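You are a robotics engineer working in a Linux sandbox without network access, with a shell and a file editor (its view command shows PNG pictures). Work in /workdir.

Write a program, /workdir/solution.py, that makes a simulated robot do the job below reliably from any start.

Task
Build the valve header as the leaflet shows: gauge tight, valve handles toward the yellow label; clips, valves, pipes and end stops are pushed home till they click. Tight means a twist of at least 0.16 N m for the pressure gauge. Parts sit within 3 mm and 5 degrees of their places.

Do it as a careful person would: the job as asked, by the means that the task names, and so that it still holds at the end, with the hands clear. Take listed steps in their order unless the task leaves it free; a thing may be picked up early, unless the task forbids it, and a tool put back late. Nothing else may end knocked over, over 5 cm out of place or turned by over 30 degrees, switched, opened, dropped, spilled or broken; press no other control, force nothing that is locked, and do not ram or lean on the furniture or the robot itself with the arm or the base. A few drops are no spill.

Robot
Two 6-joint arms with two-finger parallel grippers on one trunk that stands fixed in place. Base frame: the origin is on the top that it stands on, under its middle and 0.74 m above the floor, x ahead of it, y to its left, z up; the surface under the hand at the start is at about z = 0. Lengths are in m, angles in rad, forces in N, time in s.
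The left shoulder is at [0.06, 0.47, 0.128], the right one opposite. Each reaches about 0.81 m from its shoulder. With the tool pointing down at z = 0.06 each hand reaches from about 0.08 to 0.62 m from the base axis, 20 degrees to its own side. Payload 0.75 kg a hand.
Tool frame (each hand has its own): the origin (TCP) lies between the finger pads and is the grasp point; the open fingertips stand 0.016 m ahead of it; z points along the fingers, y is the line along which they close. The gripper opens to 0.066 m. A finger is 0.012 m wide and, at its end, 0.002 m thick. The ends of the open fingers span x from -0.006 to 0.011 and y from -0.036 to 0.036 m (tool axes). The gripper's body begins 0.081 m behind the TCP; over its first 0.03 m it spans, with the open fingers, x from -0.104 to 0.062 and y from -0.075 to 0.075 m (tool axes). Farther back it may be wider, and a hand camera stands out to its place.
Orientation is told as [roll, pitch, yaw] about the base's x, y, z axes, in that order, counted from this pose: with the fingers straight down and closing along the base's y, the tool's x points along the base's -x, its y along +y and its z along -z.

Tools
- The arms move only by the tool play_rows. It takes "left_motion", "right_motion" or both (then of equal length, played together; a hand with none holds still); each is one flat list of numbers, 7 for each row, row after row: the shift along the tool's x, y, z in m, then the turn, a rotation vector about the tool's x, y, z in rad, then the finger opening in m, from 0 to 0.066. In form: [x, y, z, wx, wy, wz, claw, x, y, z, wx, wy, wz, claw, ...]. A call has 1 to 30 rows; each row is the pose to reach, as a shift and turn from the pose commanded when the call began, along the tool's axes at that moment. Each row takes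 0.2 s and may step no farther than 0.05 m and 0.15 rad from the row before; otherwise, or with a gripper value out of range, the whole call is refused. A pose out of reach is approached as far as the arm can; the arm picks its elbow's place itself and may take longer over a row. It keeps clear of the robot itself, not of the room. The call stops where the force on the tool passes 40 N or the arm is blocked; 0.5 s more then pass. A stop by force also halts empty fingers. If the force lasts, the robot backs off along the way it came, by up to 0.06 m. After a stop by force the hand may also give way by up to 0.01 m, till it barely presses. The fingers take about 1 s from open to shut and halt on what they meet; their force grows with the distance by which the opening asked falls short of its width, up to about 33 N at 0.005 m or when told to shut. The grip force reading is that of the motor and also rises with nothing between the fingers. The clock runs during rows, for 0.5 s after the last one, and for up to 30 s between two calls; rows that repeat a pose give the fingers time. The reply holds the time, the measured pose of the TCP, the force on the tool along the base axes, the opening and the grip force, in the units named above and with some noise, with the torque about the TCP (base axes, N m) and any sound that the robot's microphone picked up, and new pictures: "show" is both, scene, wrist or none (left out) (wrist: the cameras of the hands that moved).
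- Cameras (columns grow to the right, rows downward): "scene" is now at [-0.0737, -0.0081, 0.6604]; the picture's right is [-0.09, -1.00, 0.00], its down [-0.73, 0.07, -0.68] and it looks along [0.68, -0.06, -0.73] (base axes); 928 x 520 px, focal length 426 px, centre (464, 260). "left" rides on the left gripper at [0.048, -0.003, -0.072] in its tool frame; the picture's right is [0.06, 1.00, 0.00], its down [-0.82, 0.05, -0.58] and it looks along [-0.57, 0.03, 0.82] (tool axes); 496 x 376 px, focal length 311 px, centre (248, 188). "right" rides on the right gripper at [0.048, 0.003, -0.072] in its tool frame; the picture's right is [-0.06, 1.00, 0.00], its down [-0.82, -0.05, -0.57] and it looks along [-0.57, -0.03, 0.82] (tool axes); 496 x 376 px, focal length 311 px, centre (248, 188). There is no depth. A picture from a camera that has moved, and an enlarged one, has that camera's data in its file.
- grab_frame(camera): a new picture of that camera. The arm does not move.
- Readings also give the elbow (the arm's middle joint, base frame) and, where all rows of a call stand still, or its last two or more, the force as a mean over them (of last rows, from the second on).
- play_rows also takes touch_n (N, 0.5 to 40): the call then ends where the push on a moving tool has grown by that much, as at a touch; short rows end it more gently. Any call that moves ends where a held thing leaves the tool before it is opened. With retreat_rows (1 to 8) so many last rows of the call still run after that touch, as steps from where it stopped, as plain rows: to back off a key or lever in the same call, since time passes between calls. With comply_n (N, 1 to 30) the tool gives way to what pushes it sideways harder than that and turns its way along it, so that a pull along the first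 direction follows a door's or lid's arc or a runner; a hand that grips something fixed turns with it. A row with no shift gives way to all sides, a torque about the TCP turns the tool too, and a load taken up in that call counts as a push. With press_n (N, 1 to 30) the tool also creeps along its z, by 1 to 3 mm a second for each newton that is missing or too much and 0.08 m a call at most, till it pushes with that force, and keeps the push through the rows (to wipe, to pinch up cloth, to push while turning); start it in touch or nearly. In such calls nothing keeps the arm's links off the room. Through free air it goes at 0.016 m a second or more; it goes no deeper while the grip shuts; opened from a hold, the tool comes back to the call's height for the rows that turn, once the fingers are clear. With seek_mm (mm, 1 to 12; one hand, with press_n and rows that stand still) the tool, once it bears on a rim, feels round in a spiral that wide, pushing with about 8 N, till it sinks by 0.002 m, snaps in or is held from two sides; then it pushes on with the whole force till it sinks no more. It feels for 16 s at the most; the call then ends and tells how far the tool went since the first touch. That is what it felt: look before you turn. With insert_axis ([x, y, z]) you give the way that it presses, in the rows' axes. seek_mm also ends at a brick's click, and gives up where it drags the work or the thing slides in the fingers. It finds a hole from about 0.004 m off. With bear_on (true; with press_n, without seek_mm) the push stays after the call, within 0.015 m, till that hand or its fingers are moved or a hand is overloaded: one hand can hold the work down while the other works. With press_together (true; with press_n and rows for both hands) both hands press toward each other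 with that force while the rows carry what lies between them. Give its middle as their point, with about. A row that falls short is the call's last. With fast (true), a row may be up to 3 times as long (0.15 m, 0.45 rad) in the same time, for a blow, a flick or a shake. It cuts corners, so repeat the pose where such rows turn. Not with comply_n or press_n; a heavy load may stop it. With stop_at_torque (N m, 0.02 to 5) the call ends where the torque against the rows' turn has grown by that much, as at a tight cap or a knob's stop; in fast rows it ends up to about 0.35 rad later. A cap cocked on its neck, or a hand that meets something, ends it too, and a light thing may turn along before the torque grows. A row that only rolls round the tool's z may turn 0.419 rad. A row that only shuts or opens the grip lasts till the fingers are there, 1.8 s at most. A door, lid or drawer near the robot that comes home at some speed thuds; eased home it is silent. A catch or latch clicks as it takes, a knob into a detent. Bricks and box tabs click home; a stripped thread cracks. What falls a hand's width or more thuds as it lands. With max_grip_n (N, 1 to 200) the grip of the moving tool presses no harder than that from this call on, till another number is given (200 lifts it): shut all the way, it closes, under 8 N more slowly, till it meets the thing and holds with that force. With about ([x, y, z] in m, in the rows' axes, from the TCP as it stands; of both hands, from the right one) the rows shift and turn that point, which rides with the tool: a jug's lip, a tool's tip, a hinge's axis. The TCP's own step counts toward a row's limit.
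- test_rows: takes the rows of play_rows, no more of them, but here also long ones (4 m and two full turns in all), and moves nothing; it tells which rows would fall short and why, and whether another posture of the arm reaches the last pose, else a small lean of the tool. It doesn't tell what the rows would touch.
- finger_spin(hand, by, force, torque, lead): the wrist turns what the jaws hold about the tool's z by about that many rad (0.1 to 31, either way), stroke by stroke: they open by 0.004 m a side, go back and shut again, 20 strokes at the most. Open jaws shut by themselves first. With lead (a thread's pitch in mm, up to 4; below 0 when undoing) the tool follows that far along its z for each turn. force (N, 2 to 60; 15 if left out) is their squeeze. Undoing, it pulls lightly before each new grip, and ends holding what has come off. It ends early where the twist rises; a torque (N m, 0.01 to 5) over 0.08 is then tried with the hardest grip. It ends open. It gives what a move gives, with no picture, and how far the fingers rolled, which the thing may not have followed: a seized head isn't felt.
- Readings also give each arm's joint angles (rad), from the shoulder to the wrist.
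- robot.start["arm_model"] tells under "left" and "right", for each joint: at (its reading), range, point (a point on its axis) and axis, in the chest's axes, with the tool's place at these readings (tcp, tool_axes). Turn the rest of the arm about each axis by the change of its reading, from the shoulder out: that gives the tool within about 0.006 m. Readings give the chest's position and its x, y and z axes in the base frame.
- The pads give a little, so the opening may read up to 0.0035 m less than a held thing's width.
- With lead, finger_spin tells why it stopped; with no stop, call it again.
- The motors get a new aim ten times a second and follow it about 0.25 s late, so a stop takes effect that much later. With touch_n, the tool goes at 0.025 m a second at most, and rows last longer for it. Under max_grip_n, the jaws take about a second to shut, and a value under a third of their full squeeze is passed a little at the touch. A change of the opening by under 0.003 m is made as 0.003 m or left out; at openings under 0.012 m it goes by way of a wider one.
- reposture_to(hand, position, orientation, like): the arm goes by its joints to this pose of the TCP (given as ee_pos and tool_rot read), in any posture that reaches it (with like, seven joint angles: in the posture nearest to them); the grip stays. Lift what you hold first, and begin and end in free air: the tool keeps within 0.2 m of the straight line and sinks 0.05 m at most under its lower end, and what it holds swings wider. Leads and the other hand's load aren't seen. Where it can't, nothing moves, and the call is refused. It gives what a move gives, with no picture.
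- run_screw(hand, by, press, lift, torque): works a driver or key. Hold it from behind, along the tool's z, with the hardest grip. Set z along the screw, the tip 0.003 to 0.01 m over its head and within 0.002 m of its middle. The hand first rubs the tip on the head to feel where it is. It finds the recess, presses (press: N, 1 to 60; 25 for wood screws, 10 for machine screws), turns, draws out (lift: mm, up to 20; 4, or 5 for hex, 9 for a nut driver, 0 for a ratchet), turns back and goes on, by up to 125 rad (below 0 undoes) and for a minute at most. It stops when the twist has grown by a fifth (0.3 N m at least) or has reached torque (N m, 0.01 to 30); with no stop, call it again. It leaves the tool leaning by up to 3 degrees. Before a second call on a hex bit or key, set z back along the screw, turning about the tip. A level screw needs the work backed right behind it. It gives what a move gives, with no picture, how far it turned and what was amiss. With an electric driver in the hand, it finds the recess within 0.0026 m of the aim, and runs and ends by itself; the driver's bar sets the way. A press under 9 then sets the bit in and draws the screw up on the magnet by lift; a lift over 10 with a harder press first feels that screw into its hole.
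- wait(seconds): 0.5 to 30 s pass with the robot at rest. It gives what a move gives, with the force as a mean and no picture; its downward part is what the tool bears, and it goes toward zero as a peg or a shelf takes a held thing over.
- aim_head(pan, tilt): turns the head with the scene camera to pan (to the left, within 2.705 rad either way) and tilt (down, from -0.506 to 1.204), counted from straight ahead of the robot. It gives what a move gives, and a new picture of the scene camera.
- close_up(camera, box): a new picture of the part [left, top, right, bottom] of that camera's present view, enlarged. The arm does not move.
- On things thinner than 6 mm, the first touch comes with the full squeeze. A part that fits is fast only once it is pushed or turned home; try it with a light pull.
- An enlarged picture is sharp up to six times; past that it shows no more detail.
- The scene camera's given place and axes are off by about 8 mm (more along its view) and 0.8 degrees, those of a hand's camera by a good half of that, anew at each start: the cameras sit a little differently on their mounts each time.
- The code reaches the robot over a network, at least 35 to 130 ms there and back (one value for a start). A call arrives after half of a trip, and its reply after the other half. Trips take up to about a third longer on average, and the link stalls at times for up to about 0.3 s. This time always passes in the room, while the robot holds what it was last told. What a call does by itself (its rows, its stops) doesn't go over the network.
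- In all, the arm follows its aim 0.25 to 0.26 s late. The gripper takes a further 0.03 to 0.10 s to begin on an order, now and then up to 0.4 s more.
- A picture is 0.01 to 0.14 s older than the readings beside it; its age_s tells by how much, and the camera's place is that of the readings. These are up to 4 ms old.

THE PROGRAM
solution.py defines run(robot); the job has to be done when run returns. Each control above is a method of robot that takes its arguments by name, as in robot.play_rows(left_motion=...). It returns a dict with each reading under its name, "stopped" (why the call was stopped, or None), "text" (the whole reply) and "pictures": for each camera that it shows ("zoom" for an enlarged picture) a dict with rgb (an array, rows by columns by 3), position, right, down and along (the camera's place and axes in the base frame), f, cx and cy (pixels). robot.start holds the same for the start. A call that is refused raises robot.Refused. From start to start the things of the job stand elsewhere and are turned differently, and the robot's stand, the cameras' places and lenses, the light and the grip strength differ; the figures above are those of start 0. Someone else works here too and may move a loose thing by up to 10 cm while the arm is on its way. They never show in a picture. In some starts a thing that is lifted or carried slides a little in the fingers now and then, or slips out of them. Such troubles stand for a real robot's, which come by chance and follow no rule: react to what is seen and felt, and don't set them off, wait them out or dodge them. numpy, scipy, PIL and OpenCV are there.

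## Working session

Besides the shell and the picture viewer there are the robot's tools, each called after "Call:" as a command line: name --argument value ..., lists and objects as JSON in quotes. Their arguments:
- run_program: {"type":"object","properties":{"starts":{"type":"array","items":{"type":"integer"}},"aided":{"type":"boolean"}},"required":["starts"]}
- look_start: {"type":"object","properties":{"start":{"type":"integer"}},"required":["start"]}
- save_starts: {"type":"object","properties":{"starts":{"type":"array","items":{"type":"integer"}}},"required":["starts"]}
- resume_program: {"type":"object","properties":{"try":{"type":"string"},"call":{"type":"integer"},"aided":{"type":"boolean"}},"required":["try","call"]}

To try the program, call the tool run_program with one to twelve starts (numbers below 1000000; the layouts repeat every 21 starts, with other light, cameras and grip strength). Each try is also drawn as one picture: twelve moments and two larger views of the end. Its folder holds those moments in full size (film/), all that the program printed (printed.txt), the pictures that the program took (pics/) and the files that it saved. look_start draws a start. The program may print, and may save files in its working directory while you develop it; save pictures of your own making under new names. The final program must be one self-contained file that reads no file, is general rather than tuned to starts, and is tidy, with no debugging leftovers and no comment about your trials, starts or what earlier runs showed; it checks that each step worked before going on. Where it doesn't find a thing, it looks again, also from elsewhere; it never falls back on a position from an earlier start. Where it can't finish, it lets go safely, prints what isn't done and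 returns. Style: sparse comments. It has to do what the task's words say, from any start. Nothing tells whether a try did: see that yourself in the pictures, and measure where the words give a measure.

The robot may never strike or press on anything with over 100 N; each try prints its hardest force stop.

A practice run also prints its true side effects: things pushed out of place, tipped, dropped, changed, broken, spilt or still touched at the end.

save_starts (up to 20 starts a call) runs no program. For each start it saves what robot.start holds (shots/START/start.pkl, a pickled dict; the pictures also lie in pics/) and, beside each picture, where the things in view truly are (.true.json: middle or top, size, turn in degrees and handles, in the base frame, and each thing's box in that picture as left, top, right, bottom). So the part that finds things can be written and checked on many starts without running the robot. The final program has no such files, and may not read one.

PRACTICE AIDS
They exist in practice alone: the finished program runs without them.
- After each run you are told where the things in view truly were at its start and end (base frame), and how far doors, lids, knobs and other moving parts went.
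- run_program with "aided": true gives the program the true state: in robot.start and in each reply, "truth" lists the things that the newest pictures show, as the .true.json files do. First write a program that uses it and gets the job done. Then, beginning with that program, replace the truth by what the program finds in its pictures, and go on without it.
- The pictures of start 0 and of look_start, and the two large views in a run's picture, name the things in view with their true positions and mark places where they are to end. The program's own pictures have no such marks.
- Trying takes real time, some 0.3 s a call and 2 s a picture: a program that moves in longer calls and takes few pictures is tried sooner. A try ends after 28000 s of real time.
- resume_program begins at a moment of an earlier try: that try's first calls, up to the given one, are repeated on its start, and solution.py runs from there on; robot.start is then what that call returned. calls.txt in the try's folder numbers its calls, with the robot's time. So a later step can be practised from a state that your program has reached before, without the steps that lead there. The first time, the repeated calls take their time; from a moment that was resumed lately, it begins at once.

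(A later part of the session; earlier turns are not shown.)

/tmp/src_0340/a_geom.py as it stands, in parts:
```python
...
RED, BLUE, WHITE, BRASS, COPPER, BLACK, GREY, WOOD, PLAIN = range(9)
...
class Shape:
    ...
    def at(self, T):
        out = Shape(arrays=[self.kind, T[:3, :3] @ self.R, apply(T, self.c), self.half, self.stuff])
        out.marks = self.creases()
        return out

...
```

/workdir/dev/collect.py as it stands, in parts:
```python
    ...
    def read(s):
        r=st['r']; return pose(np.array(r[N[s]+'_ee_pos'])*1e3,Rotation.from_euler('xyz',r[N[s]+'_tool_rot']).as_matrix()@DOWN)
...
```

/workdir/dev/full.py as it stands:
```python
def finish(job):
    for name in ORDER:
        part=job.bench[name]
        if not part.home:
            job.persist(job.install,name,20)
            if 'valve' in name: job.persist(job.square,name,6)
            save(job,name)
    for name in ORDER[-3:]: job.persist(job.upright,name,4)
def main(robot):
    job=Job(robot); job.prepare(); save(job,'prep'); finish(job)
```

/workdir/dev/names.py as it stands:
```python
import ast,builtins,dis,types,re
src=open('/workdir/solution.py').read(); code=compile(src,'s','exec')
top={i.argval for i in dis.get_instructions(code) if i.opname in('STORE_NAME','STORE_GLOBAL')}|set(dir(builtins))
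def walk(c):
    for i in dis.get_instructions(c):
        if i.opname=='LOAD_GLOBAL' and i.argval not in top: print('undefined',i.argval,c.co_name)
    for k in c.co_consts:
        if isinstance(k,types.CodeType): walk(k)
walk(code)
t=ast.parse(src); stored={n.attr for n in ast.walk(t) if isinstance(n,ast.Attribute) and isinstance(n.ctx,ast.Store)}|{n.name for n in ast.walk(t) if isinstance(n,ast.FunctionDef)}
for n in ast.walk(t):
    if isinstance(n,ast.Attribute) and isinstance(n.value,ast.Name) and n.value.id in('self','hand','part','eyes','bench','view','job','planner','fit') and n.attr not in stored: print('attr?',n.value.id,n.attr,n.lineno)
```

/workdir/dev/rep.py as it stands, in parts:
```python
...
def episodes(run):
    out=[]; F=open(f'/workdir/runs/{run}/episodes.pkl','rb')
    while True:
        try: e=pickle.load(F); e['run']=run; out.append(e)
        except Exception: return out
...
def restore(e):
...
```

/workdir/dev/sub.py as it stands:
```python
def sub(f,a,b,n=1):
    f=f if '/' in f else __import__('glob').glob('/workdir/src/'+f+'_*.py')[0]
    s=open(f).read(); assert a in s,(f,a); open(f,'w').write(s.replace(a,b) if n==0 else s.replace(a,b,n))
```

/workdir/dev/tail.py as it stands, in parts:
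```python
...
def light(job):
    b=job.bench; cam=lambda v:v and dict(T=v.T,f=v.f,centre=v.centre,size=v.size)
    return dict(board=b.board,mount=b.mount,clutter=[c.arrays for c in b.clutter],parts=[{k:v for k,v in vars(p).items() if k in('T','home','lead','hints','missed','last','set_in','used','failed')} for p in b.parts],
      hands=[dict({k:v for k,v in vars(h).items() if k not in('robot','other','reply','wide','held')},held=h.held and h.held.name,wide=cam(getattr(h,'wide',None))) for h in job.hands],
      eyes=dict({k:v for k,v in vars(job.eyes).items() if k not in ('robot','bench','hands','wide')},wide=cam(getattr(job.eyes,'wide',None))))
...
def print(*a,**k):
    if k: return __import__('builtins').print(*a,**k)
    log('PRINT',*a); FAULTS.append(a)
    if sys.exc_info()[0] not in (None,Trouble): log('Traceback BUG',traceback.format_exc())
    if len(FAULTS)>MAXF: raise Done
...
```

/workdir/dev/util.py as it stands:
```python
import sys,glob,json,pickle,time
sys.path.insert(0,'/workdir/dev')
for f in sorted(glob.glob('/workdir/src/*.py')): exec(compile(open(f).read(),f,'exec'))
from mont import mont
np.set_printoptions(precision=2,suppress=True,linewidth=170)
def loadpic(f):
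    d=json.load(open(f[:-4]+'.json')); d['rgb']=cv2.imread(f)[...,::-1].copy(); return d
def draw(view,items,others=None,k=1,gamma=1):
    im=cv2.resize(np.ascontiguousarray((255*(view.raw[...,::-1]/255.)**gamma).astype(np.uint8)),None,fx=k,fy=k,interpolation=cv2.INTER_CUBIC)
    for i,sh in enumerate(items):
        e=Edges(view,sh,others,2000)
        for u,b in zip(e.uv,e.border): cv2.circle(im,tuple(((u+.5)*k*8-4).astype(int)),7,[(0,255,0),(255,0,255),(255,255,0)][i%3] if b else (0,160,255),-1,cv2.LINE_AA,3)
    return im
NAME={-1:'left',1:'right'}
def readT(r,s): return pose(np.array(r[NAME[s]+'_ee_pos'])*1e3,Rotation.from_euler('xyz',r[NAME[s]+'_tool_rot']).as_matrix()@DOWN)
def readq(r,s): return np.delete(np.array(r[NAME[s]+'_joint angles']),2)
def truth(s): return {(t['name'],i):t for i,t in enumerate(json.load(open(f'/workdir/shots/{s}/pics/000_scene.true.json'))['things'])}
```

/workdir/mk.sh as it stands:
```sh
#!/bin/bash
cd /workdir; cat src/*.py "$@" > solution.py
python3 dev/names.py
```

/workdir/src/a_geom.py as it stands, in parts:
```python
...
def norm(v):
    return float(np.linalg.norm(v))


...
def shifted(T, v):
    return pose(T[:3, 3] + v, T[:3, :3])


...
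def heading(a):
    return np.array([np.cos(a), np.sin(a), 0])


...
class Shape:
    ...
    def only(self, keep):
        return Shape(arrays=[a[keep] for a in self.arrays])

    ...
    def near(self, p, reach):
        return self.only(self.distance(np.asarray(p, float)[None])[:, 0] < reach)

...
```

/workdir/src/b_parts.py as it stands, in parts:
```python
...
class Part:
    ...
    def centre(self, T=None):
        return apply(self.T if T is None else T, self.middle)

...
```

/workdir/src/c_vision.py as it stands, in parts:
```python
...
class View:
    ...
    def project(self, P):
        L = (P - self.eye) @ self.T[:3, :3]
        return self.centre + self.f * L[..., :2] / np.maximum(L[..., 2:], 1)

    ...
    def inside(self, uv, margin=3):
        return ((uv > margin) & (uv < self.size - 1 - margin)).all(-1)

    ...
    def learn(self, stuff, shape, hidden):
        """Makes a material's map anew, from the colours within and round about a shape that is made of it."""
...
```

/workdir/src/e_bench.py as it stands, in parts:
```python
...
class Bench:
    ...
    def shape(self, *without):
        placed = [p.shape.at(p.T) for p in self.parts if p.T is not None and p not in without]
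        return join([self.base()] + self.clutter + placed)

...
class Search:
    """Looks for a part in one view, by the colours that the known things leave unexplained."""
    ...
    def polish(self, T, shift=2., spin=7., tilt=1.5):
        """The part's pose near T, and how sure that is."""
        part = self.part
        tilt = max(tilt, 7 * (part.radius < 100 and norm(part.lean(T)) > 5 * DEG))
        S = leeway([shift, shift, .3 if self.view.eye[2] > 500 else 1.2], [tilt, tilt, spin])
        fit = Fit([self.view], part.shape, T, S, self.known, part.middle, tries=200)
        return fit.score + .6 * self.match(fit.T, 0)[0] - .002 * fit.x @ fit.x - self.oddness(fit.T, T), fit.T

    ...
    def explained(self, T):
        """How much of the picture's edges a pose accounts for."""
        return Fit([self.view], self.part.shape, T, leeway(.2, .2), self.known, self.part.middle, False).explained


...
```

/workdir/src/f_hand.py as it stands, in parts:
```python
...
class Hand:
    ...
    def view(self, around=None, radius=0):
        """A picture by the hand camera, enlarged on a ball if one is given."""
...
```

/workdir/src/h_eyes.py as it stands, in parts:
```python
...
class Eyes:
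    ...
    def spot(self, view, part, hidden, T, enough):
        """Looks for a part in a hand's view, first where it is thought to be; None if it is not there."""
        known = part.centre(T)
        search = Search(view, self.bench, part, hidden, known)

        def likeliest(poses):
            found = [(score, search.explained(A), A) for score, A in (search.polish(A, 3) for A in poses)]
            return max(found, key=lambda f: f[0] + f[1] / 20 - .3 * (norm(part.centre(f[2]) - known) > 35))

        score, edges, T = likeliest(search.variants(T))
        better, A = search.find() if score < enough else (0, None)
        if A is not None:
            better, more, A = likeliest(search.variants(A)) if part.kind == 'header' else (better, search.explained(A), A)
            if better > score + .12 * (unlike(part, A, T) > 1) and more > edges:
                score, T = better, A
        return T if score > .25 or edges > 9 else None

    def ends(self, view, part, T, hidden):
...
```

```bash
cd /workdir && cat > /tmp/g2.py <<'E'
exec(open('/workdir/dev/rep.py').read())
import sys
rng=np.random.default_rng(0)
for run in sys.argv[1:]:
  for e in episodes(run):
    if e['name']!='spot': continue
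    job,a,k=restore(e); view,part,hidden,T,enough=a
    if len(part.stuffs)!=1: continue
    r=job.eyes.spot(*a)
    def learned(T):
        job,a,k=restore(e); view,part,hidden,_,enough=a
        view.learn(part.stuffs[0],part.shape.at(T),hidden+job.bench.shape(part).only(job.bench.shape(part).stuff!=WOOD).near(part.centre(T),90) if 0 else hidden)
        s=Search(view,job.bench,part,hidden,part.centre(T)); sc,A=s.polish(T,3)
        return sc,s.explained(A),A
    sc,ed,A=learned(T)
    out='%s %d %-12s normal %s | learned %.2f %.1f moved %.1f'%(run,e['n'],part.name,'None' if r is None else '%.1f'%norm(part.centre(r)-part.centre(T)),sc,ed,norm(part.centre(A)-part.centre(T if r is None else r)))
    fs=[]
    for i in range(2):
        v=heading(rng.uniform(0,7))*(30 if part.kind!='pipe' else 26)
        B=shifted(T,v)
        if not view.inside(view.project(part.centre(B)),40): continue
        s2,e2,A2=learned(B); fs.append('%.2f/%.1f(%.0f)'%(s2,e2,norm(part.centre(A2)-part.centre(T))))
    print(out,'| false',*fs,flush=True)
E
nproc; for r in 067_start221 057_start106 067_start224 067_start1061 065_start1059 067_start230; do timeout 550 python3 /tmp/g2.py $r > /tmp/g2_$r.txt 2>&1 & done; wait; cat /tmp/g2_0*.txt | cut -c1-150
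```

```text
2
057_start106 119 first clip   normal 1.0 | learned 0.68 9.3 moved 0.6 | false -0.01/-3.1(30) 0.38/3.2(31)
057_start106 122 first clip   normal 0.4 | learned 0.71 9.7 moved 0.1 | false 0.13/-0.8(29) 0.14/-0.5(30)
057_start106 137 first clip   normal 1.4 | learned 0.79 13.0 moved 0.0 | false -0.10/-2.0(33) -0.02/-1.5(25)
057_start106 140 first clip   normal 1.1 | learned 0.74 14.0 moved 0.4 | false -0.03/-1.2(26) 0.09/-0.2(30)
057_start106 164 second clip  normal 0.8 | learned 0.69 13.4 moved 0.0 | false 0.04/-2.1(32) 0.06/-1.7(29)
057_start106 167 second clip  normal 0.2 | learned 0.64 10.5 moved 0.0 | false 0.15/-0.0(23) 0.20/-0.8(28)
057_start106 765 red pipe     normal 2.1 | learned 0.77 10.0 moved 0.9 | false 0.07/1.2(16) 0.03/0.3(19)
057_start106 768 red pipe     normal 0.7 | learned 0.70 8.4 moved 0.0 | false 0.15/0.8(27) 0.25/-0.3(24)
057_start106 801 white pipe   normal 1.1 | learned 0.51 5.7 moved 0.4 | false -0.08/-1.2(32) 0.15/0.6(25)
057_start106 804 white pipe   normal None | learned 0.44 4.2 moved 0.9 | false 0.02/-1.3(26) 0.31/0.9(22)
057_start106 811 white pipe   normal None | learned 0.45 4.9 moved 0.5 | false -0.03/-2.5(25) -0.01/-2.1(31)
057_start106 818 white pipe   normal None | learned 0.55 5.6 moved 1.7 | false
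057_start106 825 white pipe   normal None | learned 0.65 5.4 moved 1.5 | false -0.09/0.2(20)
057_start106 833 white pipe   normal 0.9 | learned 0.79 8.0 moved 0.0 | false 0.16/-1.1(25) 0.16/-1.2(26)
057_start106 836 white pipe   normal 0.5 | learned 0.83 8.2 moved 0.0 | false 0.11/-0.4(24) 0.12/-0.8(25)
057_start106 869 blue pipe    normal 1.3 | learned 0.71 7.9 moved 0.0 | false 0.13/-0.1(24) 0.01/0.0(18)
057_start106 872 blue pipe    normal 0.4 | learned 0.73 8.2 moved 0.0 | false -0.06/0.0(18) 0.17/-0.4(22)
057_start106 904 red stop     normal 0.2 | learned 0.78 14.7 moved 0.1 | false 0.13/-1.5(29)
057_start106 907 red stop     normal 0.4 | learned 0.83 19.5 moved 0.0 | false 0.06/-3.3(33)
057_start106 937 white stop   normal 0.4 | learned 0.79 14.7 moved 0.1 | false 0.05/-2.8(28) -0.00/-2.6(25)
057_start106 940 white stop   normal 0.1 | learned 0.78 12.7 moved 0.1 | false -0.07/-0.6(33)
057_start106 972 blue stop    normal 1.8 | learned 0.85 17.1 moved 0.0 | false -0.01/-4.0(25)
057_start106 975 blue stop    normal 0.4 | learned 0.92 17.8 moved 0.0 | false -0.01/-3.6(28)
065_start1059 74 first clip   normal 3.3 | learned 0.72 10.2 moved 2.0 | false 0.05/-1.6(31) 0.08/-2.5(27)
065_start1059 77 first clip   normal 1.3 | learned 0.73 8.9 moved 1.7 | false 0.19/2.1(28) 0.27/2.2(29)
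065_start1059 93 first clip   normal 7.5 | learned 0.63 5.2 moved 5.4 | false 0.10/-1.5(30)
065_start1059 96 first clip   normal 0.4 | learned 0.56 6.6 moved 1.7 | false 0.05/-2.0(33) 0.02/-2.1(30)
065_start1059 130 second clip  normal 2.4 | learned 0.61 8.7 moved 0.0 | false 0.02/-0.9(24)
065_start1059 133 second clip  normal 0.4 | learned 0.61 9.3 moved 0.0 | false -0.01/-1.1(33) 0.12/0.1(27)
065_start1059 498 red pipe     normal 1.6 | learned 0.77 8.1 moved 0.2 | false 0.01/-0.4(16) -0.03/-1.0(20)
065_start1059 501 red pipe     normal 1.0 | learned 0.93 9.9 moved 0.1 | false -0.01/-1.7(27) 0.02/-0.9(18)
065_start1059 531 white pipe   normal 1.0 | learned 0.80 5.4 moved 0.0 | false -0.00/-1.3(25) 0.01/-1.9(26)
065_start1059 534 white pipe   normal 0.4 | learned 0.87 7.5 moved 0.1 | false -0.05/-1.2(26) 0.00/-1.5(33)
065_start1059 563 blue pipe    normal 0.7 | learned 0.84 6.9 moved 0.1 | false 0.04/-1.2(26) 0.09/-0.8(27)
065_start1059 566 blue pipe    normal 1.4 | learned 0.88 7.2 moved 0.1 | false 0.19/-0.8(28) 0.18/-1.0(27)
065_start1059 592 red stop     normal 1.3 | learned 0.88 22.5 moved 0.1 | false 0.18/-2.9(31) 0.27/-2.3(28)
065_start1059 595 red stop     normal 0.4 | learned 0.85 20.3 moved 0.1 | false 0.21/-0.7(31) 0.21/-0.9(31)
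065_start1059 622 white stop   normal 0.1 | learned 0.81 13.5 moved 0.2 | false
065_start1059 625 white stop   normal 0.3 | learned 0.87 16.2 moved 0.3 | false 0.11/-1.5(29)
065_start1059 651 blue stop    normal 3.7 | learned 0.72 11.9 moved 0.0 | false
065_start1059 654 blue stop    normal 0.5 | learned 0.72 11.2 moved 0.7 | false 0.05/-2.1(28)
067_start1061 95 first clip   normal 1.1 | learned 0.76 11.1 moved 1.0 | false -0.06/-2.2(26) 0.22/-1.5(27)
067_start1061 98 first clip   normal 1.0 | learned 0.70 11.5 moved 0.1 | false 0.07/-1.2(30) 0.05/-1.2(28)
067_start1061 130 second clip  normal 2.7 | learned 0.80 15.5 moved 0.2 | false -0.02/-1.8(23) -0.15/-1.3(31)
067_start1061 133 second clip  normal 0.6 | learned 0.82 16.3 moved 0.9 | false 0.14/-0.2(29) 0.06/-1.1(24)
067_start1061 150 second clip  normal 1.0 | learned 0.65 13.2 moved 0.1 | false 0.03/-1.4(33)
067_start1061 153 second clip  normal 0.5 | learned 0.62 12.7 moved 0.8 | false 0.04/-1.0(30) -0.02/-1.4(32)
067_start221 74 first clip   normal 2.8 | learned 0.84 13.8 moved 1.1 | false 0.24/-2.4(27) 0.10/-1.4(22)
067_start221 77 first clip   normal 1.1 | learned 0.90 13.3 moved 0.0 | false 0.16/0.8(33) 0.07/0.3(33)
067_start221 92 first clip   normal None | learned 0.75 14.6 moved 4.1 | false -0.05/-1.1(30) 0.03/-2.2(29)
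067_start221 99 first clip   normal None | learned 0.65 13.1 moved 2.1 | false 0.03/-1.1(33)
067_start221 106 first clip   normal None | learned 0.84 15.9 moved 5.6 | false 0.12/0.4(30) -0.03/-1.4(25)
067_start221 113 first clip   normal None | learned 0.80 10.3 moved 2.0 | false -0.00/-0.9(30) 0.04/-0.2(32)
067_start221 120 first clip   normal None | learned 0.84 15.0 moved 1.0 | false -0.08/-1.8(29) 0.09/-0.7(29)
067_start221 127 first clip   normal None | learned 0.75 15.7 moved 2.1 | false -0.00/-1.4(34)
067_start221 134 first clip   normal None | learned 0.70 13.2 moved 5.5 | false -0.07/-2.1(27) 0.02/1.0(33)
067_start221 141 first clip   normal 1.8 | learned 0.62 15.2 moved 0.8 | false 0.06/-1.9(34) -0.13/-2.1(29)
067_start221 144 first clip   normal 0.4 | learned 0.69 16.9 moved 0.6 | false 0.26/0.5(34) 0.35/3.2(28)
067_start221 174 second clip  normal 0.9 | learned 0.64 13.0 moved 0.1 | false 0.22/-1.2(28) 0.24/-1.3(29)
067_start221 177 second clip  normal 0.4 | learned 0.62 12.9 moved 0.0 | false 0.11/-0.5(30) 0.12/-2.4(36)
067_start221 549 red pipe     normal 0.7 | learned 0.76 8.1 moved 1.2 | false 0.00/-1.3(25) -0.04/-1.3(24)
067_start221 552 red pipe     normal 1.1 | learned 0.95 9.8 moved 0.1 | false 0.04/-0.5(26) 0.04/-0.9(24)
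067_start221 673 red pipe     normal 7.0 | learned 0.69 9.7 moved 0.2 | false 0.07/-0.6(22)
067_start221 676 red pipe     normal 0.2 | learned 0.89 10.9 moved 0.0 | false 0.00/-1.9(28) -0.00/-0.7(27)
067_start221 702 white pipe   normal 0.7 | learned 0.78 5.0 moved 0.0 | false -0.03/-2.1(26) -0.05/-1.7(26)
067_start221 705 white pipe   normal 0.4 | learned 0.87 8.0 moved 0.0 | false -0.02/-2.1(25) 0.09/0.2(29)
067_start221 737 blue pipe    normal 0.9 | learned 0.80 6.2 moved 0.4 | false 0.06/-1.4(26) -0.02/-1.6(27)
067_start221 740 blue pipe    normal 1.9 | learned 0.84 6.6 moved 0.1 | false -0.05/-1.4(21) -0.05/-1.9(26)
067_start221 772 red stop     normal 2.3 | learned 0.82 17.0 moved 0.0 | false 0.10/-3.0(25)
067_start221 775 red stop     normal 0.5 | learned 0.93 19.2 moved 0.4 | false
067_start221 835 white stop   normal 1.3 | learned 0.73 11.3 moved 0.2 | false
067_start221 838 white stop   normal 0.7 | learned 0.94 14.9 moved 0.6 | false -0.04/-1.7(29) -0.16/-1.2(36)
067_start221 865 blue stop    normal 3.2 | learned 0.75 12.7 moved 0.2 | false -0.04/-1.5(29) 0.23/-2.7(27)
067_start221 868 blue stop    normal 0.6 | learned 0.76 12.9 moved 0.0 | false
067_start224 78 first clip   normal None | learned 0.25 2.0 moved 2.8 | false 0.03/2.7(26) 0.03/-0.6(27)
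067_start224 85 first clip   normal 6.8 | learned 0.63 8.3 moved 0.1 | false 0.04/-0.4(23) 0.10/-0.4(31)
067_start224 88 first clip   normal 3.0 | learned 0.64 8.7 moved 3.9 | false -0.13/-1.3(27) 0.10/0.8(26)
067_start224 99 first clip   normal 4.0 | learned 0.50 10.2 moved 0.9 | false -0.06/-3.4(30) -0.08/0.4(27)
067_start224 102 first clip   normal 0.8 | learned 0.61 8.9 moved 0.8 | false 0.13/2.4(22) 0.02/-0.7(30)
067_start224 119 first clip   normal 2.6 | learned 0.61 7.8 moved 0.2 | false -0.04/-1.7(28) 0.09/-2.2(29)
067_start224 122 first clip   normal 0.3 | learned 0.64 9.1 moved 0.0 | false 0.02/-1.1(32) 0.04/-1.2(26)
067_start224 148 second clip  normal 1.3 | learned 0.83 12.6 moved 0.1 | false 0.21/-0.4(31)
067_start224 151 second clip  normal 1.0 | learned 0.71 10.5 moved 0.2 | false 0.06/-1.7(29) 0.02/0.2(30)
067_start224 539 red pipe     normal 1.4 | learned 0.75 8.1 moved 0.4 | false 0.01/-1.5(23) 0.03/-1.8(23)
067_start224 542 red pipe     normal 0.6 | learned 0.85 9.1 moved 0.0 | false 0.04/0.0(28) 0.01/-0.6(18)
067_start224 572 white pipe   normal 1.3 | learned 0.78 5.3 moved 0.0 | false 0.01/-0.8(21) 0.03/-0.9(21)
067_start224 575 white pipe   normal 0.1 | learned 0.86 8.2 moved 0.0 | false 0.01/-0.8(22) -0.05/-2.2(27)
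067_start224 601 blue pipe    normal 2.6 | learned 0.55 4.9 moved 2.2 | false 0.17/1.1(21) 0.09/-1.0(30)
067_start224 604 blue pipe    normal 1.1 | learned 0.71 10.9 moved 0.1 | false 0.18/1.0(22) 0.15/-0.5(25)
067_start224 636 red stop     normal 1.4 | learned 0.92 18.2 moved 0.4 | false 0.08/-2.8(29)
067_start224 639 red stop     normal 0.3 | learned 0.70 2.2 moved 2.4 | false 0.01/-3.5(26) 0.10/-2.0(29)
067_start224 664 white stop   normal 1.5 | learned 0.78 11.9 moved 1.6 | false -0.07/-1.8(36)
067_start224 667 white stop   normal 0.5 | learned 0.89 8.7 moved 0.0 | false
067_start224 698 blue stop    normal 3.5 | learned 0.89 18.5 moved 0.0 | false 0.02/-3.3(27)
067_start224 701 blue stop    normal 0.3 | learned 0.74 14.1 moved 0.4 | false -0.03/-3.0(26)
067_start230 118 first clip   normal 0.9 | learned 0.61 11.2 moved 0.3 | false 0.01/-0.7(22)
067_start230 121 first clip   normal 0.3 | learned 0.62 12.0 moved 0.1 | false 0.03/-0.5(30) -0.01/-1.1(29)
067_start230 152 second clip  normal 1.5 | learned 0.93 17.7 moved 0.3 | false 0.07/0.3(31) -0.10/-1.9(30)
067_start230 155 second clip  normal 0.6 | learned 0.91 18.2 moved 0.2 | false 0.07/-1.1(29) 0.12/-0.7(22)
067_start230 487 red pipe     normal 0.9 | learned 0.80 9.0 moved 0.0 | false 0.08/0.0(25) -0.04/-0.6(29)
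067_start230 490 red pipe     normal 0.5 | learned 0.87 10.5 moved 0.0 | false 0.11/-0.3(16) -0.06/-1.3(26)
067_start230 543 white pipe   normal 0.9 | learned 0.81 6.2 moved 0.5 | false -0.02/-1.1(26) -0.03/-0.8(27)
067_start230 546 white pipe   normal 0.3 | learned 0.85 7.8 moved 0.0 | false 0.10/-1.1(28) 0.09/-0.8(27)
067_start230 581 blue pipe    normal 1.0 | learned 0.68 7.7 moved 0.1 | false 0.06/-0.8(21) 0.18/0.1(17)
067_start230 584 blue pipe    normal 0.3 | learned 0.72 11.0 moved 0.0 | false 0.51/5.4(22) 0.23/2.6(21)
067_start230 612 red stop     normal 1.1 | learned 0.93 19.6 moved 0.1 | false -0.03/-1.9(23)
067_start230 615 red stop     normal 0.5 | learned 0.71 2.4 moved 2.4 | false -0.02/-0.8(30) -0.04/-2.1(26)
067_start230 648 white stop   normal 3.3 | learned 0.93 17.0 moved 0.8 | false 0.23/-1.6(34)
067_start230 651 white stop   normal 0.4 | learned 0.75 15.1 moved 0.0 | false -0.02/-1.9(30) -0.04/-1.6(31)
067_start230 680 blue stop    normal 2.1 | learned 0.81 20.4 moved 0.2 | false
067_start230 683 blue stop    normal 1.1 | learned 0.75 18.9 moved 0.1 | false
067_start230 699 blue stop    normal 6.9 | learned 0.69 10.2 moved 0.6 | false -0.11/-3.0(30)
067_start230 702 blue stop    normal 0.8 | learned 0.69 9.9 moved 2.0 | false 0.28/-3.8(30)
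```

```bash
cd /workdir && cat > /tmp/ed.py <<'E'
exec(open('dev/sub.py').read())
sub('h','''        known = part.centre(T)
        search = Search(view, self.bench, part, hidden, known)
''','''        thought, known = T, part.centre(T)
        search = Search(view, self.bench, part, hidden, known)
''')
sub('h','''        return T if score > .25 or edges > 9 else None
''','''        return T if score > .25 or edges > 9 else self.spot_faint(view, part, hidden, thought)

    def spot_faint(self, view, part, hidden, T):
        """Looks for a part of one material at its known place, by whatever colour it has in this light."""
        if len(part.stuffs) == 1:
            view.learn(part.stuffs[0], part.shape.at(T), hidden)
            search = Search(view, self.bench, part, hidden, part.centre(T))
            score, T = search.polish(T, 3)
            if score > .42 and search.explained(T) > 4:
                return T
''')
E
python3 /tmp/ed.py && ./mk.sh dev/tail.py dev/full.py && dev/F 067 | cut -c1-260; cat dev/F; grep -n "" runs/067_start221/log.txt | sed -n '/\[549\]/,/\[700\]/p' | grep -v "slide\|jaws" | cut -c1-200 | head -90
```

```text
== 067_start1061 [743] END t=1353 real=1795 robot=1462
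[376] PRINT blue valve: the blue valve is not to be found
[406] PRINT blue valve: the blue valve is not to be found
[438] PRINT blue valve: the blue valve is not to be found
[467] PRINT blue valve: the blue valve is not to be found
[497] PRINT blue valve: the blue valve is not to be found
[527] PRINT blue valve: the blue valve is not to be found
[559] PRINT blue valve: the blue valve is not to be found
[589] PRINT blue valve: the blue valve is not to be found
[621] PRINT blue valve: the blue valve is not to be found
[654] PRINT blue valve: the blue valve is not to be found
[683] PRINT blue valve: the blue valve is not to be found
[713] PRINT blue valve: the blue valve is not to be found
[743] PRINT blue valve: the blue valve is not to be found
[743] DONE
taps: he1 fc1 sc5 ga1 
== 067_start221 [900] END t=1517 real=2439 robot=2068
[106] PRINT first clip: the first clip is not to be seen
[113] PRINT first clip: the first clip is not to be seen
[120] PRINT first clip: the first clip is not to be seen
[127] PRINT first clip: the first clip is not to be seen
[134] PRINT first clip: the first clip is not to be seen
[573] NOTE feel red pipe False 4
[592] NOTE feel red pipe False 4
[608] NOTE feel red pipe False 4
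[624] NOTE feel red pipe False 4
[640] NOTE feel red pipe False 4
[659] NOTE feel red pipe False 4
[661] PRINT red pipe: it does not go in
[796] NOTE feel red stop False 4
[809] NOTE feel red stop False 4
taps: he1 fc1 sc2 ga1 bv1 wv1 rv1 rp4! rp4! rp4! rp4! rp4! rp4! rp1 wp1 bp2 rs4! rs4! rs2 ws1 bs2 
== 067_start224 [734] END t=1304 real=1993 robot=1641
[78] PRINT first clip: the first clip is not to be seen
[90]    ! play_rows stopped in row 2 (left hand): the force on the tool passed its limit at 40 N (the readings are from after the 
[90] PRINT first clip: stopped in row 2 (left hand): the force on the tool passed its limit at 40 N (the readings are from after t
taps: he1 fc1 sc1 ga1 bv2 wv3 rv2 rp1 wp1 bp1 rs1 ws1 bs1 
== 067_start225 [647] END t=1128 real=1761 robot=1494
[265]    ! play_rows stopped in row 11 (right hand): the held thing left the tool; the commanded pose is now the measured one []
[265] PRINT blue valve: stopped in row 11 (right hand): the held thing left the tool; the commanded pose is now the measured one
[335]    ! play_rows stopped in row 6 (right hand): the held thing left the tool; the commanded pose is now the measured one []
[335] PRINT white valve: it slipped out of the fingers
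taps: he1 fc3 sc1 ga1 bv1 wv3 rv1 rp1 wp1 bp1 rs1 ws1 bs1 
== 067_start226 [713] END t=1202 real=1956 robot=1664
[594] PRINT red stop: the red stop does not lie as thought
[625] NOTE feel red stop False 4
taps: he2 fc1 sc1 ga1 bv1 wv1 rv1 rp1 wp1 bp2 rs4! rs1 ws1 bs1 
== 067_start227 [669] END t=1136 real=1867 robot=1600
[200]    ! play_rows  ['heard: pop, pop']
[475] NOTE feel red pipe False 4
taps: he1 fc1 sc3 ga1 bv1 wv1 rv3 rp4! rp2 wp2 bp1 rs1 ws2 bs1 
== 067_start230 [740] END t=1356 real=2112 robot=1764
[506] NOTE feel red pipe False 4
[519] NOTE feel red pipe False 4
taps: he1 he1 fc1 sc1 ga2 bv1 wv1 rv6 rp4! rp4! rp1 wp4 bp1 rs1 ws3 bs1 
== 067_start242 [731] END t=1345 real=2028 robot=1704
[640] NOTE feel white stop False 4
[683] PRINT blue stop: out of reach
taps: he2 fc1 sc2 ga1 bv4 wv1 rv1 rp1 wp2 bp1 rs1 ws4! ws1 bs1 
#!/bin/bash
for d in /workdir/runs/$1*/; do echo "== $(basename $d) $(grep END $d/log.txt)"; grep -E 'PRINT|DONE|   !|NOTE seated .* (False|None) |NOTE feel .* False|Error' $d/log.txt | grep -v "heard: snap\|went since" | cut -c1-${W:-130} | tail -${2:-14}; echo -n "taps: "; grep 'NOTE feel' $d/log.txt | awk '{n=$4; if(NF>6) n=substr($4,1,1) substr($5,1,1); printf "%s%s%s ", substr(n,1,2), $NF, ($(NF-1)=="False")?"!":""}'; echo; done
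480:[549]   spot red pipe [-0.2 -0.6 -0.7][-0.7  0.2 -0. ]
482:[551]   locate left 0.30 n68 [-0.2  0.2 -0.4][0. 0. 0.]
483:[552]   spot red pipe [ 0.1 -0.  -1.1][ 0.2 -0.1  0. ]
487:[556]   grip 0.37 w14.2 [ 1.  -0.4 -0.2][ 0.4 -0.   0.3] true[521. 285.  86.] 90.0 0
488:[556]  put True [441.4 -23.9 117.5] z [ 1.5 -6.1 -7.7] 0s
489:[557] NOTE sway red [0.  1.3 0. ] 0.58 true[432. -26. 105.] 91.0 1
490:[559]   grip 0.42 w14.2 [-0.   0.2 -0.1][-0.2 -0.  -0.1] true[422. -25. 194.] 119.0 0
491:[560]   locate left 0.32 n198 [-0.1  0.1 -0.3][ 0.  -0.1 -0.2]
493:[563]   held 0.39 off [ 1.9 -0.3  1.7] tilt [-0.6 -0.1] yaw 0.2 dgrip [ 0.1 -1.1 -0.2][ 0.6 -0.   0.4] true[426. -26. 187.] 120.0 1
495:[566]   held 0.44 off [-0.   0.7 -3.3] tilt [-0.1 -0.3] yaw 0.1 dgrip [-0.2  0.2  0.3][-0.1 -0.  -0.1] true[424. -25. 182.] 120.0 1
497:[569]   held 0.41 off [-0.3  0.3 -0.6] tilt [ 0. -0.] yaw -0.1 dgrip [ 0.  -0.7 -0.1][0.3 0.  0.3] true[424. -26. 185.] 120.0 1
498:[570]     tap [0. 0.] -> [-1.1  0.4 18. ] F [ 2.9 -1.1  1.4]
499:[571]     tap [ 1.2 -0.2] -> [ 2.8  1.4 18.1] F [-3.9  4.3 -0.7]
500:[572]     tap [ 0.7 -0.7] -> [ 0.3 -0.4 17. ] F [-0.3 -1.3  0.1]
501:[573]     tap [ 1.3 -0.1] -> [ 1.8  0.4 17. ] F [ 3.5 -3.6  2.5]
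502:[573] NOTE feel red pipe False 4
504:[576] NOTE sway red [-0.1  1.1 -0. ] 0.57 true[432. -26. 105.] 91.0 1
505:[578]   grip 0.39 w14.2 [-0.   0.1  0.3][-0.2 -0.  -0.2] true[425. -25. 192.] 120.0 2
506:[579]   locate left 0.31 n208 [ 0.2 -0.3  0.2][-0.1 -0.  -0. ]
508:[582]   held 0.36 off [ 2.6  1.5 -2.5] tilt [-0.5 -0.2] yaw -0.2 dgrip [ 0.  -0.7 -0.2][ 0.5 -0.   0.2] true[425. -25. 183.] 120.0 2
510:[585]   held 0.39 off [-3.3 -1.7 -0.3] tilt [1.5 0.3] yaw -0.4 dgrip [ 0.   0.7 -0. ][-0.4  0.  -0.3] true[421. -28. 185.] 119.0 3
512:[588]   held 0.41 off [ 0.3  1.9 -0.9] tilt [-0.  -0.2] yaw -0.5 dgrip [-0.   0.6  0.1][-0.3 -0.  -0.3] true[424. -24. 184.] 119.0 1
513:[589]     tap [-1.2 -0.4] -> [-2.  -1.9 18. ] F [-2.1  3.3 -0.8]
514:[590]     tap [-0.1  0.5] -> [ 1.5 -0.1 18. ] F [ 0.6 -0.5 -0.1]
515:[591]     tap [-1.   0.5] -> [-2.6 -1.9 18.2] F [ 1.1 -0.9 -0.5]
516:[592]     tap [-0.5  1.4] -> [-0.1  1.8 18. ] F [ 2.9 -2.2  3.3]
517:[592] NOTE feel red pipe False 4
519:[595] NOTE sway red [ 0.1  0.1 -0. ] 0.58 true[432. -27. 105.] 91.0 0
520:[597]   grip 0.43 w14.2 [0.3 0.1 0.4][-0.1 -0.  -0.1] true[425. -27. 192.] 119.0 2
521:[598]   locate left 0.31 n205 [-0.  -0.1  0. ][ 0.  0. -0.]
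523:[601]   held 0.39 off [ 3.1  2.1 -2.6] tilt [-2.1 -1.2] yaw 0.7 dgrip [ 0.  -2.6 -0.3][ 1.9 -0.1  0.5] true[424. -26. 183.] 119.0 2
525:[604]   held 0.39 off [0.3 0.5 1.3] tilt [-0.5 -0. ] yaw 0.6 dgrip [ 0.1 -1.5 -0.5][ 1.  -0.   0.3] true[422. -27. 187.] 119.0 4
526:[605]     tap [-1.2  0. ] -> [-1.4 -1.5 18.1] F [-2.4  3.  -0.5]
527:[606]     tap [-1.9  0.9] -> [-2.  -0.7 17.9] F [-1.6  2.1 -0.3]
528:[607]     tap [0.1 0.9] -> [ 1.1  0.3 17.6] F [ 7.  -5.8  5.3]
529:[608]     tap [-2.   1.6] -> [-2.8 -0.6 18. ] F [-2.   1.2  0.8]
530:[608] NOTE feel red pipe False 4
532:[611] NOTE sway red [ 0.  0. -0.] 0.57 true[432. -27. 105.] 90.0 0
533:[613]   grip 0.33 w14.2 [1.1 0.2 1.7][-0.2 -0.  -0.1] true[421. -27. 191.] 118.0 6
534:[614]   locate left 0.31 n172 [ 0.1  0.  -0. ][ 0. -0. -0.]
536:[617]   held 0.35 off [ 0.9  4.1 -2.5] tilt [ 0.5 -2.9] yaw -0.1 dgrip [-3.3  0.1 -2.5][ 0.1 -3.  -0.1] true[422. -25. 183.] 118.0 6
538:[620]   held 0.34 off [0.4 0.8 0.2] tilt [-0.2 -0. ] yaw -0.1 dgrip [ 0.1 -0.4 -0.3][ 0.3 -0.   0.1] true[422. -26. 186.] 118.0 4
539:[621]     tap [-1.2  0.8] -> [-1.5 -0.3 18. ] F [ 3.6 -3.8  2.5]
540:[622]     tap [ 0.9 -0.8] -> [ 1.6 -0.1 17.7] F [-1.4  1.8 -0.5]
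541:[623]     tap [ 0.6 -1.6] -> [ 0.6 -2.2 17.9] F [ 1.3 -2.2  0.7]
542:[624]     tap [-1.7  1.4] -> [-1.5  2.1 18.1] F [ 1.1 -1.5  2.5]
543:[624] NOTE feel red pipe False 4
545:[627] NOTE sway red [-0.   0.2 -0. ] 0.57 true[432. -27. 105.] 90.0 0
546:[629]   grip 0.36 w14.2 [0.1 0.2 0.7][-0.1 -0.  -0.1] true[422. -26. 193.] 118.0 5
547:[630]   locate left 0.33 n165 [-0.1  0.1 -0. ][ 0.  0. -0.]
549:[633]   held 0.30 off [ 1.5  1.7 -1.7] tilt [-0.7 -0.8] yaw 1.1 dgrip [-0.1 -1.1 -0. ][ 1.2 -0.1 -0.2] true[422. -26. 184.] 118.0 5
551:[636]   held 0.31 off [0.1 0.1 1.4] tilt [-0.5  0. ] yaw 1.6 dgrip [-0.2 -0.5  0.1][ 0.7 -0.  -0.2] true[420. -27. 188.] 117.0 5
552:[637]     tap [ 2.8 -0.8] -> [ 3.8  1.  16.8] F [-6.4  5.7 -2.3]
553:[638]     tap [ 2.  -1.7] -> [ 2.3 -2.9 16.8] F [ 1.4 -2.1  1.1]
554:[639]     tap [-0.8  0.8] -> [-0.4  0.4 17.3] F [ 3.6 -4.1  3.1]
555:[640]     tap [-3.1  0.9] -> [-3.3 -0.2 17.4] F [ 6.  -5.7  2.3]
556:[640] NOTE feel red pipe False 4
558:[643] NOTE sway red [-0.   0.2 -0. ] 0.58 true[432. -27. 105.] 90.0 0
559:[645]   grip 0.34 w14.2 [-0.   0.2  0. ][-0.1  0.  -0.1] true[422. -26. 195.] 116.0 5
560:[646]   locate left 0.33 n161 [ 0.3 -0.2  0.2][-0.1 -0.1  0. ]
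562:[649]   held 0.34 off [-0.1  1.6 -0.9] tilt [ 0.5 -0.4] yaw -0.4 dgrip [-0.2  0.4 -0.7][-0.2 -0.3 -0.2] true[421. -26. 185.] 116.0 5
564:[652]   held 0.32 off [ 1.1  1.3 -0.3] tilt [-0.1 -0. ] yaw 0.1 dgrip [-0.1  0.   0.2][ 0.2 -0.  -0.2] true[422. -26. 186.] 116.0 5
566:[655]   held 0.32 off [-1.9  0.2 -0.3] tilt [-0.2 -0.2] yaw 0.3 dgrip [ 0.1  0.  -0.4][-0.1 -0.  -0. ] true[419. -27. 185.] 116.0 5
567:[656]     tap [ 2.8 -0.8] -> [ 4.3 -0.2 17.2] F [ 2.1 -2.3  1.3]
568:[657]     tap [ 1.9 -1.5] -> [ 1.4 -1.6 17.5] F [-3.   2.3 -1.1]
569:[658]     tap [-2.5  1.1] -> [-2.3 -0.1 17.5] F [ 7.6 -7.1  5.2]
570:[659]     tap [0.7 2. ] -> [ 1.6  3.1 17.7] F [0.  0.2 1.3]
571:[659] NOTE feel red pipe False 4
573:[661] PRINT red pipe: it does not go in
574:[662]  put False [580. 160.  14.] z [ 2.6 -6.3 -7.3] 4s
575:[664]   grip 0.35 w14.2 [-0.2  0.3  0.3][-0.1 -0.  -0.1] true[560. 158.  89.] 131.0 5
576:[665]   locate left 0.32 n114 [ 0.7  0.2 -0.6][ 0.1 -0.1  0.3]
579:[668]     bear 0 [-0.4  0.  -0.1][ 0.   0.1 -0. ] F [-4.5  2.6 -1. ] 
582:[670] plan red pipe left w 16 firm True cost 1.7 z [-0.  -5.5 -8.3] at [580.  159.6  54.8] False 4s
583:[672]   locate left 0.33 n83 [-0.1  0.8 -0.3][-0.   0.1  0. ]
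584:[673]   spot red pipe [-6.6 -0.2 -1.1][-0.2 -0.4 -0. ]
586:[675]   locate left 0.32 n38 [ 0.   1.1 -0.6][ 0.  -0.  -0.1]
587:[676]   spot red pipe [-0.1  0.3  0. ][ 0.1 -0.   0. ]
591:[680]   grip 0.45 w14.2 [ 1.1  0.1 -0.4][-0.3 -0.  -0.2] true[558. 156.  87.] 134.0 0
592:[680]  put True [441.4 -23.9 117.5] z [ 1.5 -5.3 -8.3] 0s
593:[681] NOTE sway red [-0.1  0.1 -0. ] 0.58 true[432. -27. 105.] 90.0 0
594:[683]   grip 0.46 w14.2 [-0.  0.  0.][-0.  0. -0.] true[423. -27. 192.] 148.0 0
595:[684]   locate left 0.33 n164 [-0.5 -0.1  0.5][-0.1  0.1 -0.2]
597:[687]   held 0.43 off [0.4 0.6 0.3] tilt [ 0.3 -0.1] yaw 0.2 dgrip [ 0.1 -0.  -0.2][ 0.  0. -0.] true[426. -27. 185.] 149.0 0
598:[688]     tap [0. 0.] -> [-0.1 -0.1 13.1] F [-0.6  0.2 -1.4]
599:[688] NOTE feel red pipe True 1
601:[690]     bear 7.0 [ 0.3 -0.  -0.5][-0.  -0.   0.1] F [ 3.5 -2.9 12.5] 
602:[691]    ! play_rows  ['heard: snap']
603:[691]     bear 14.241379310344827 [-0.3  0.1 -0.6][ 0.1  0.  -0.1] F [ 1.3 -2.1 22.3] snap
604:[692]     bear 0 [-0.2 -0.1  0.2][ 0.  -0.2  0.1] F [-1.6  2.6 -1.7] snap
```

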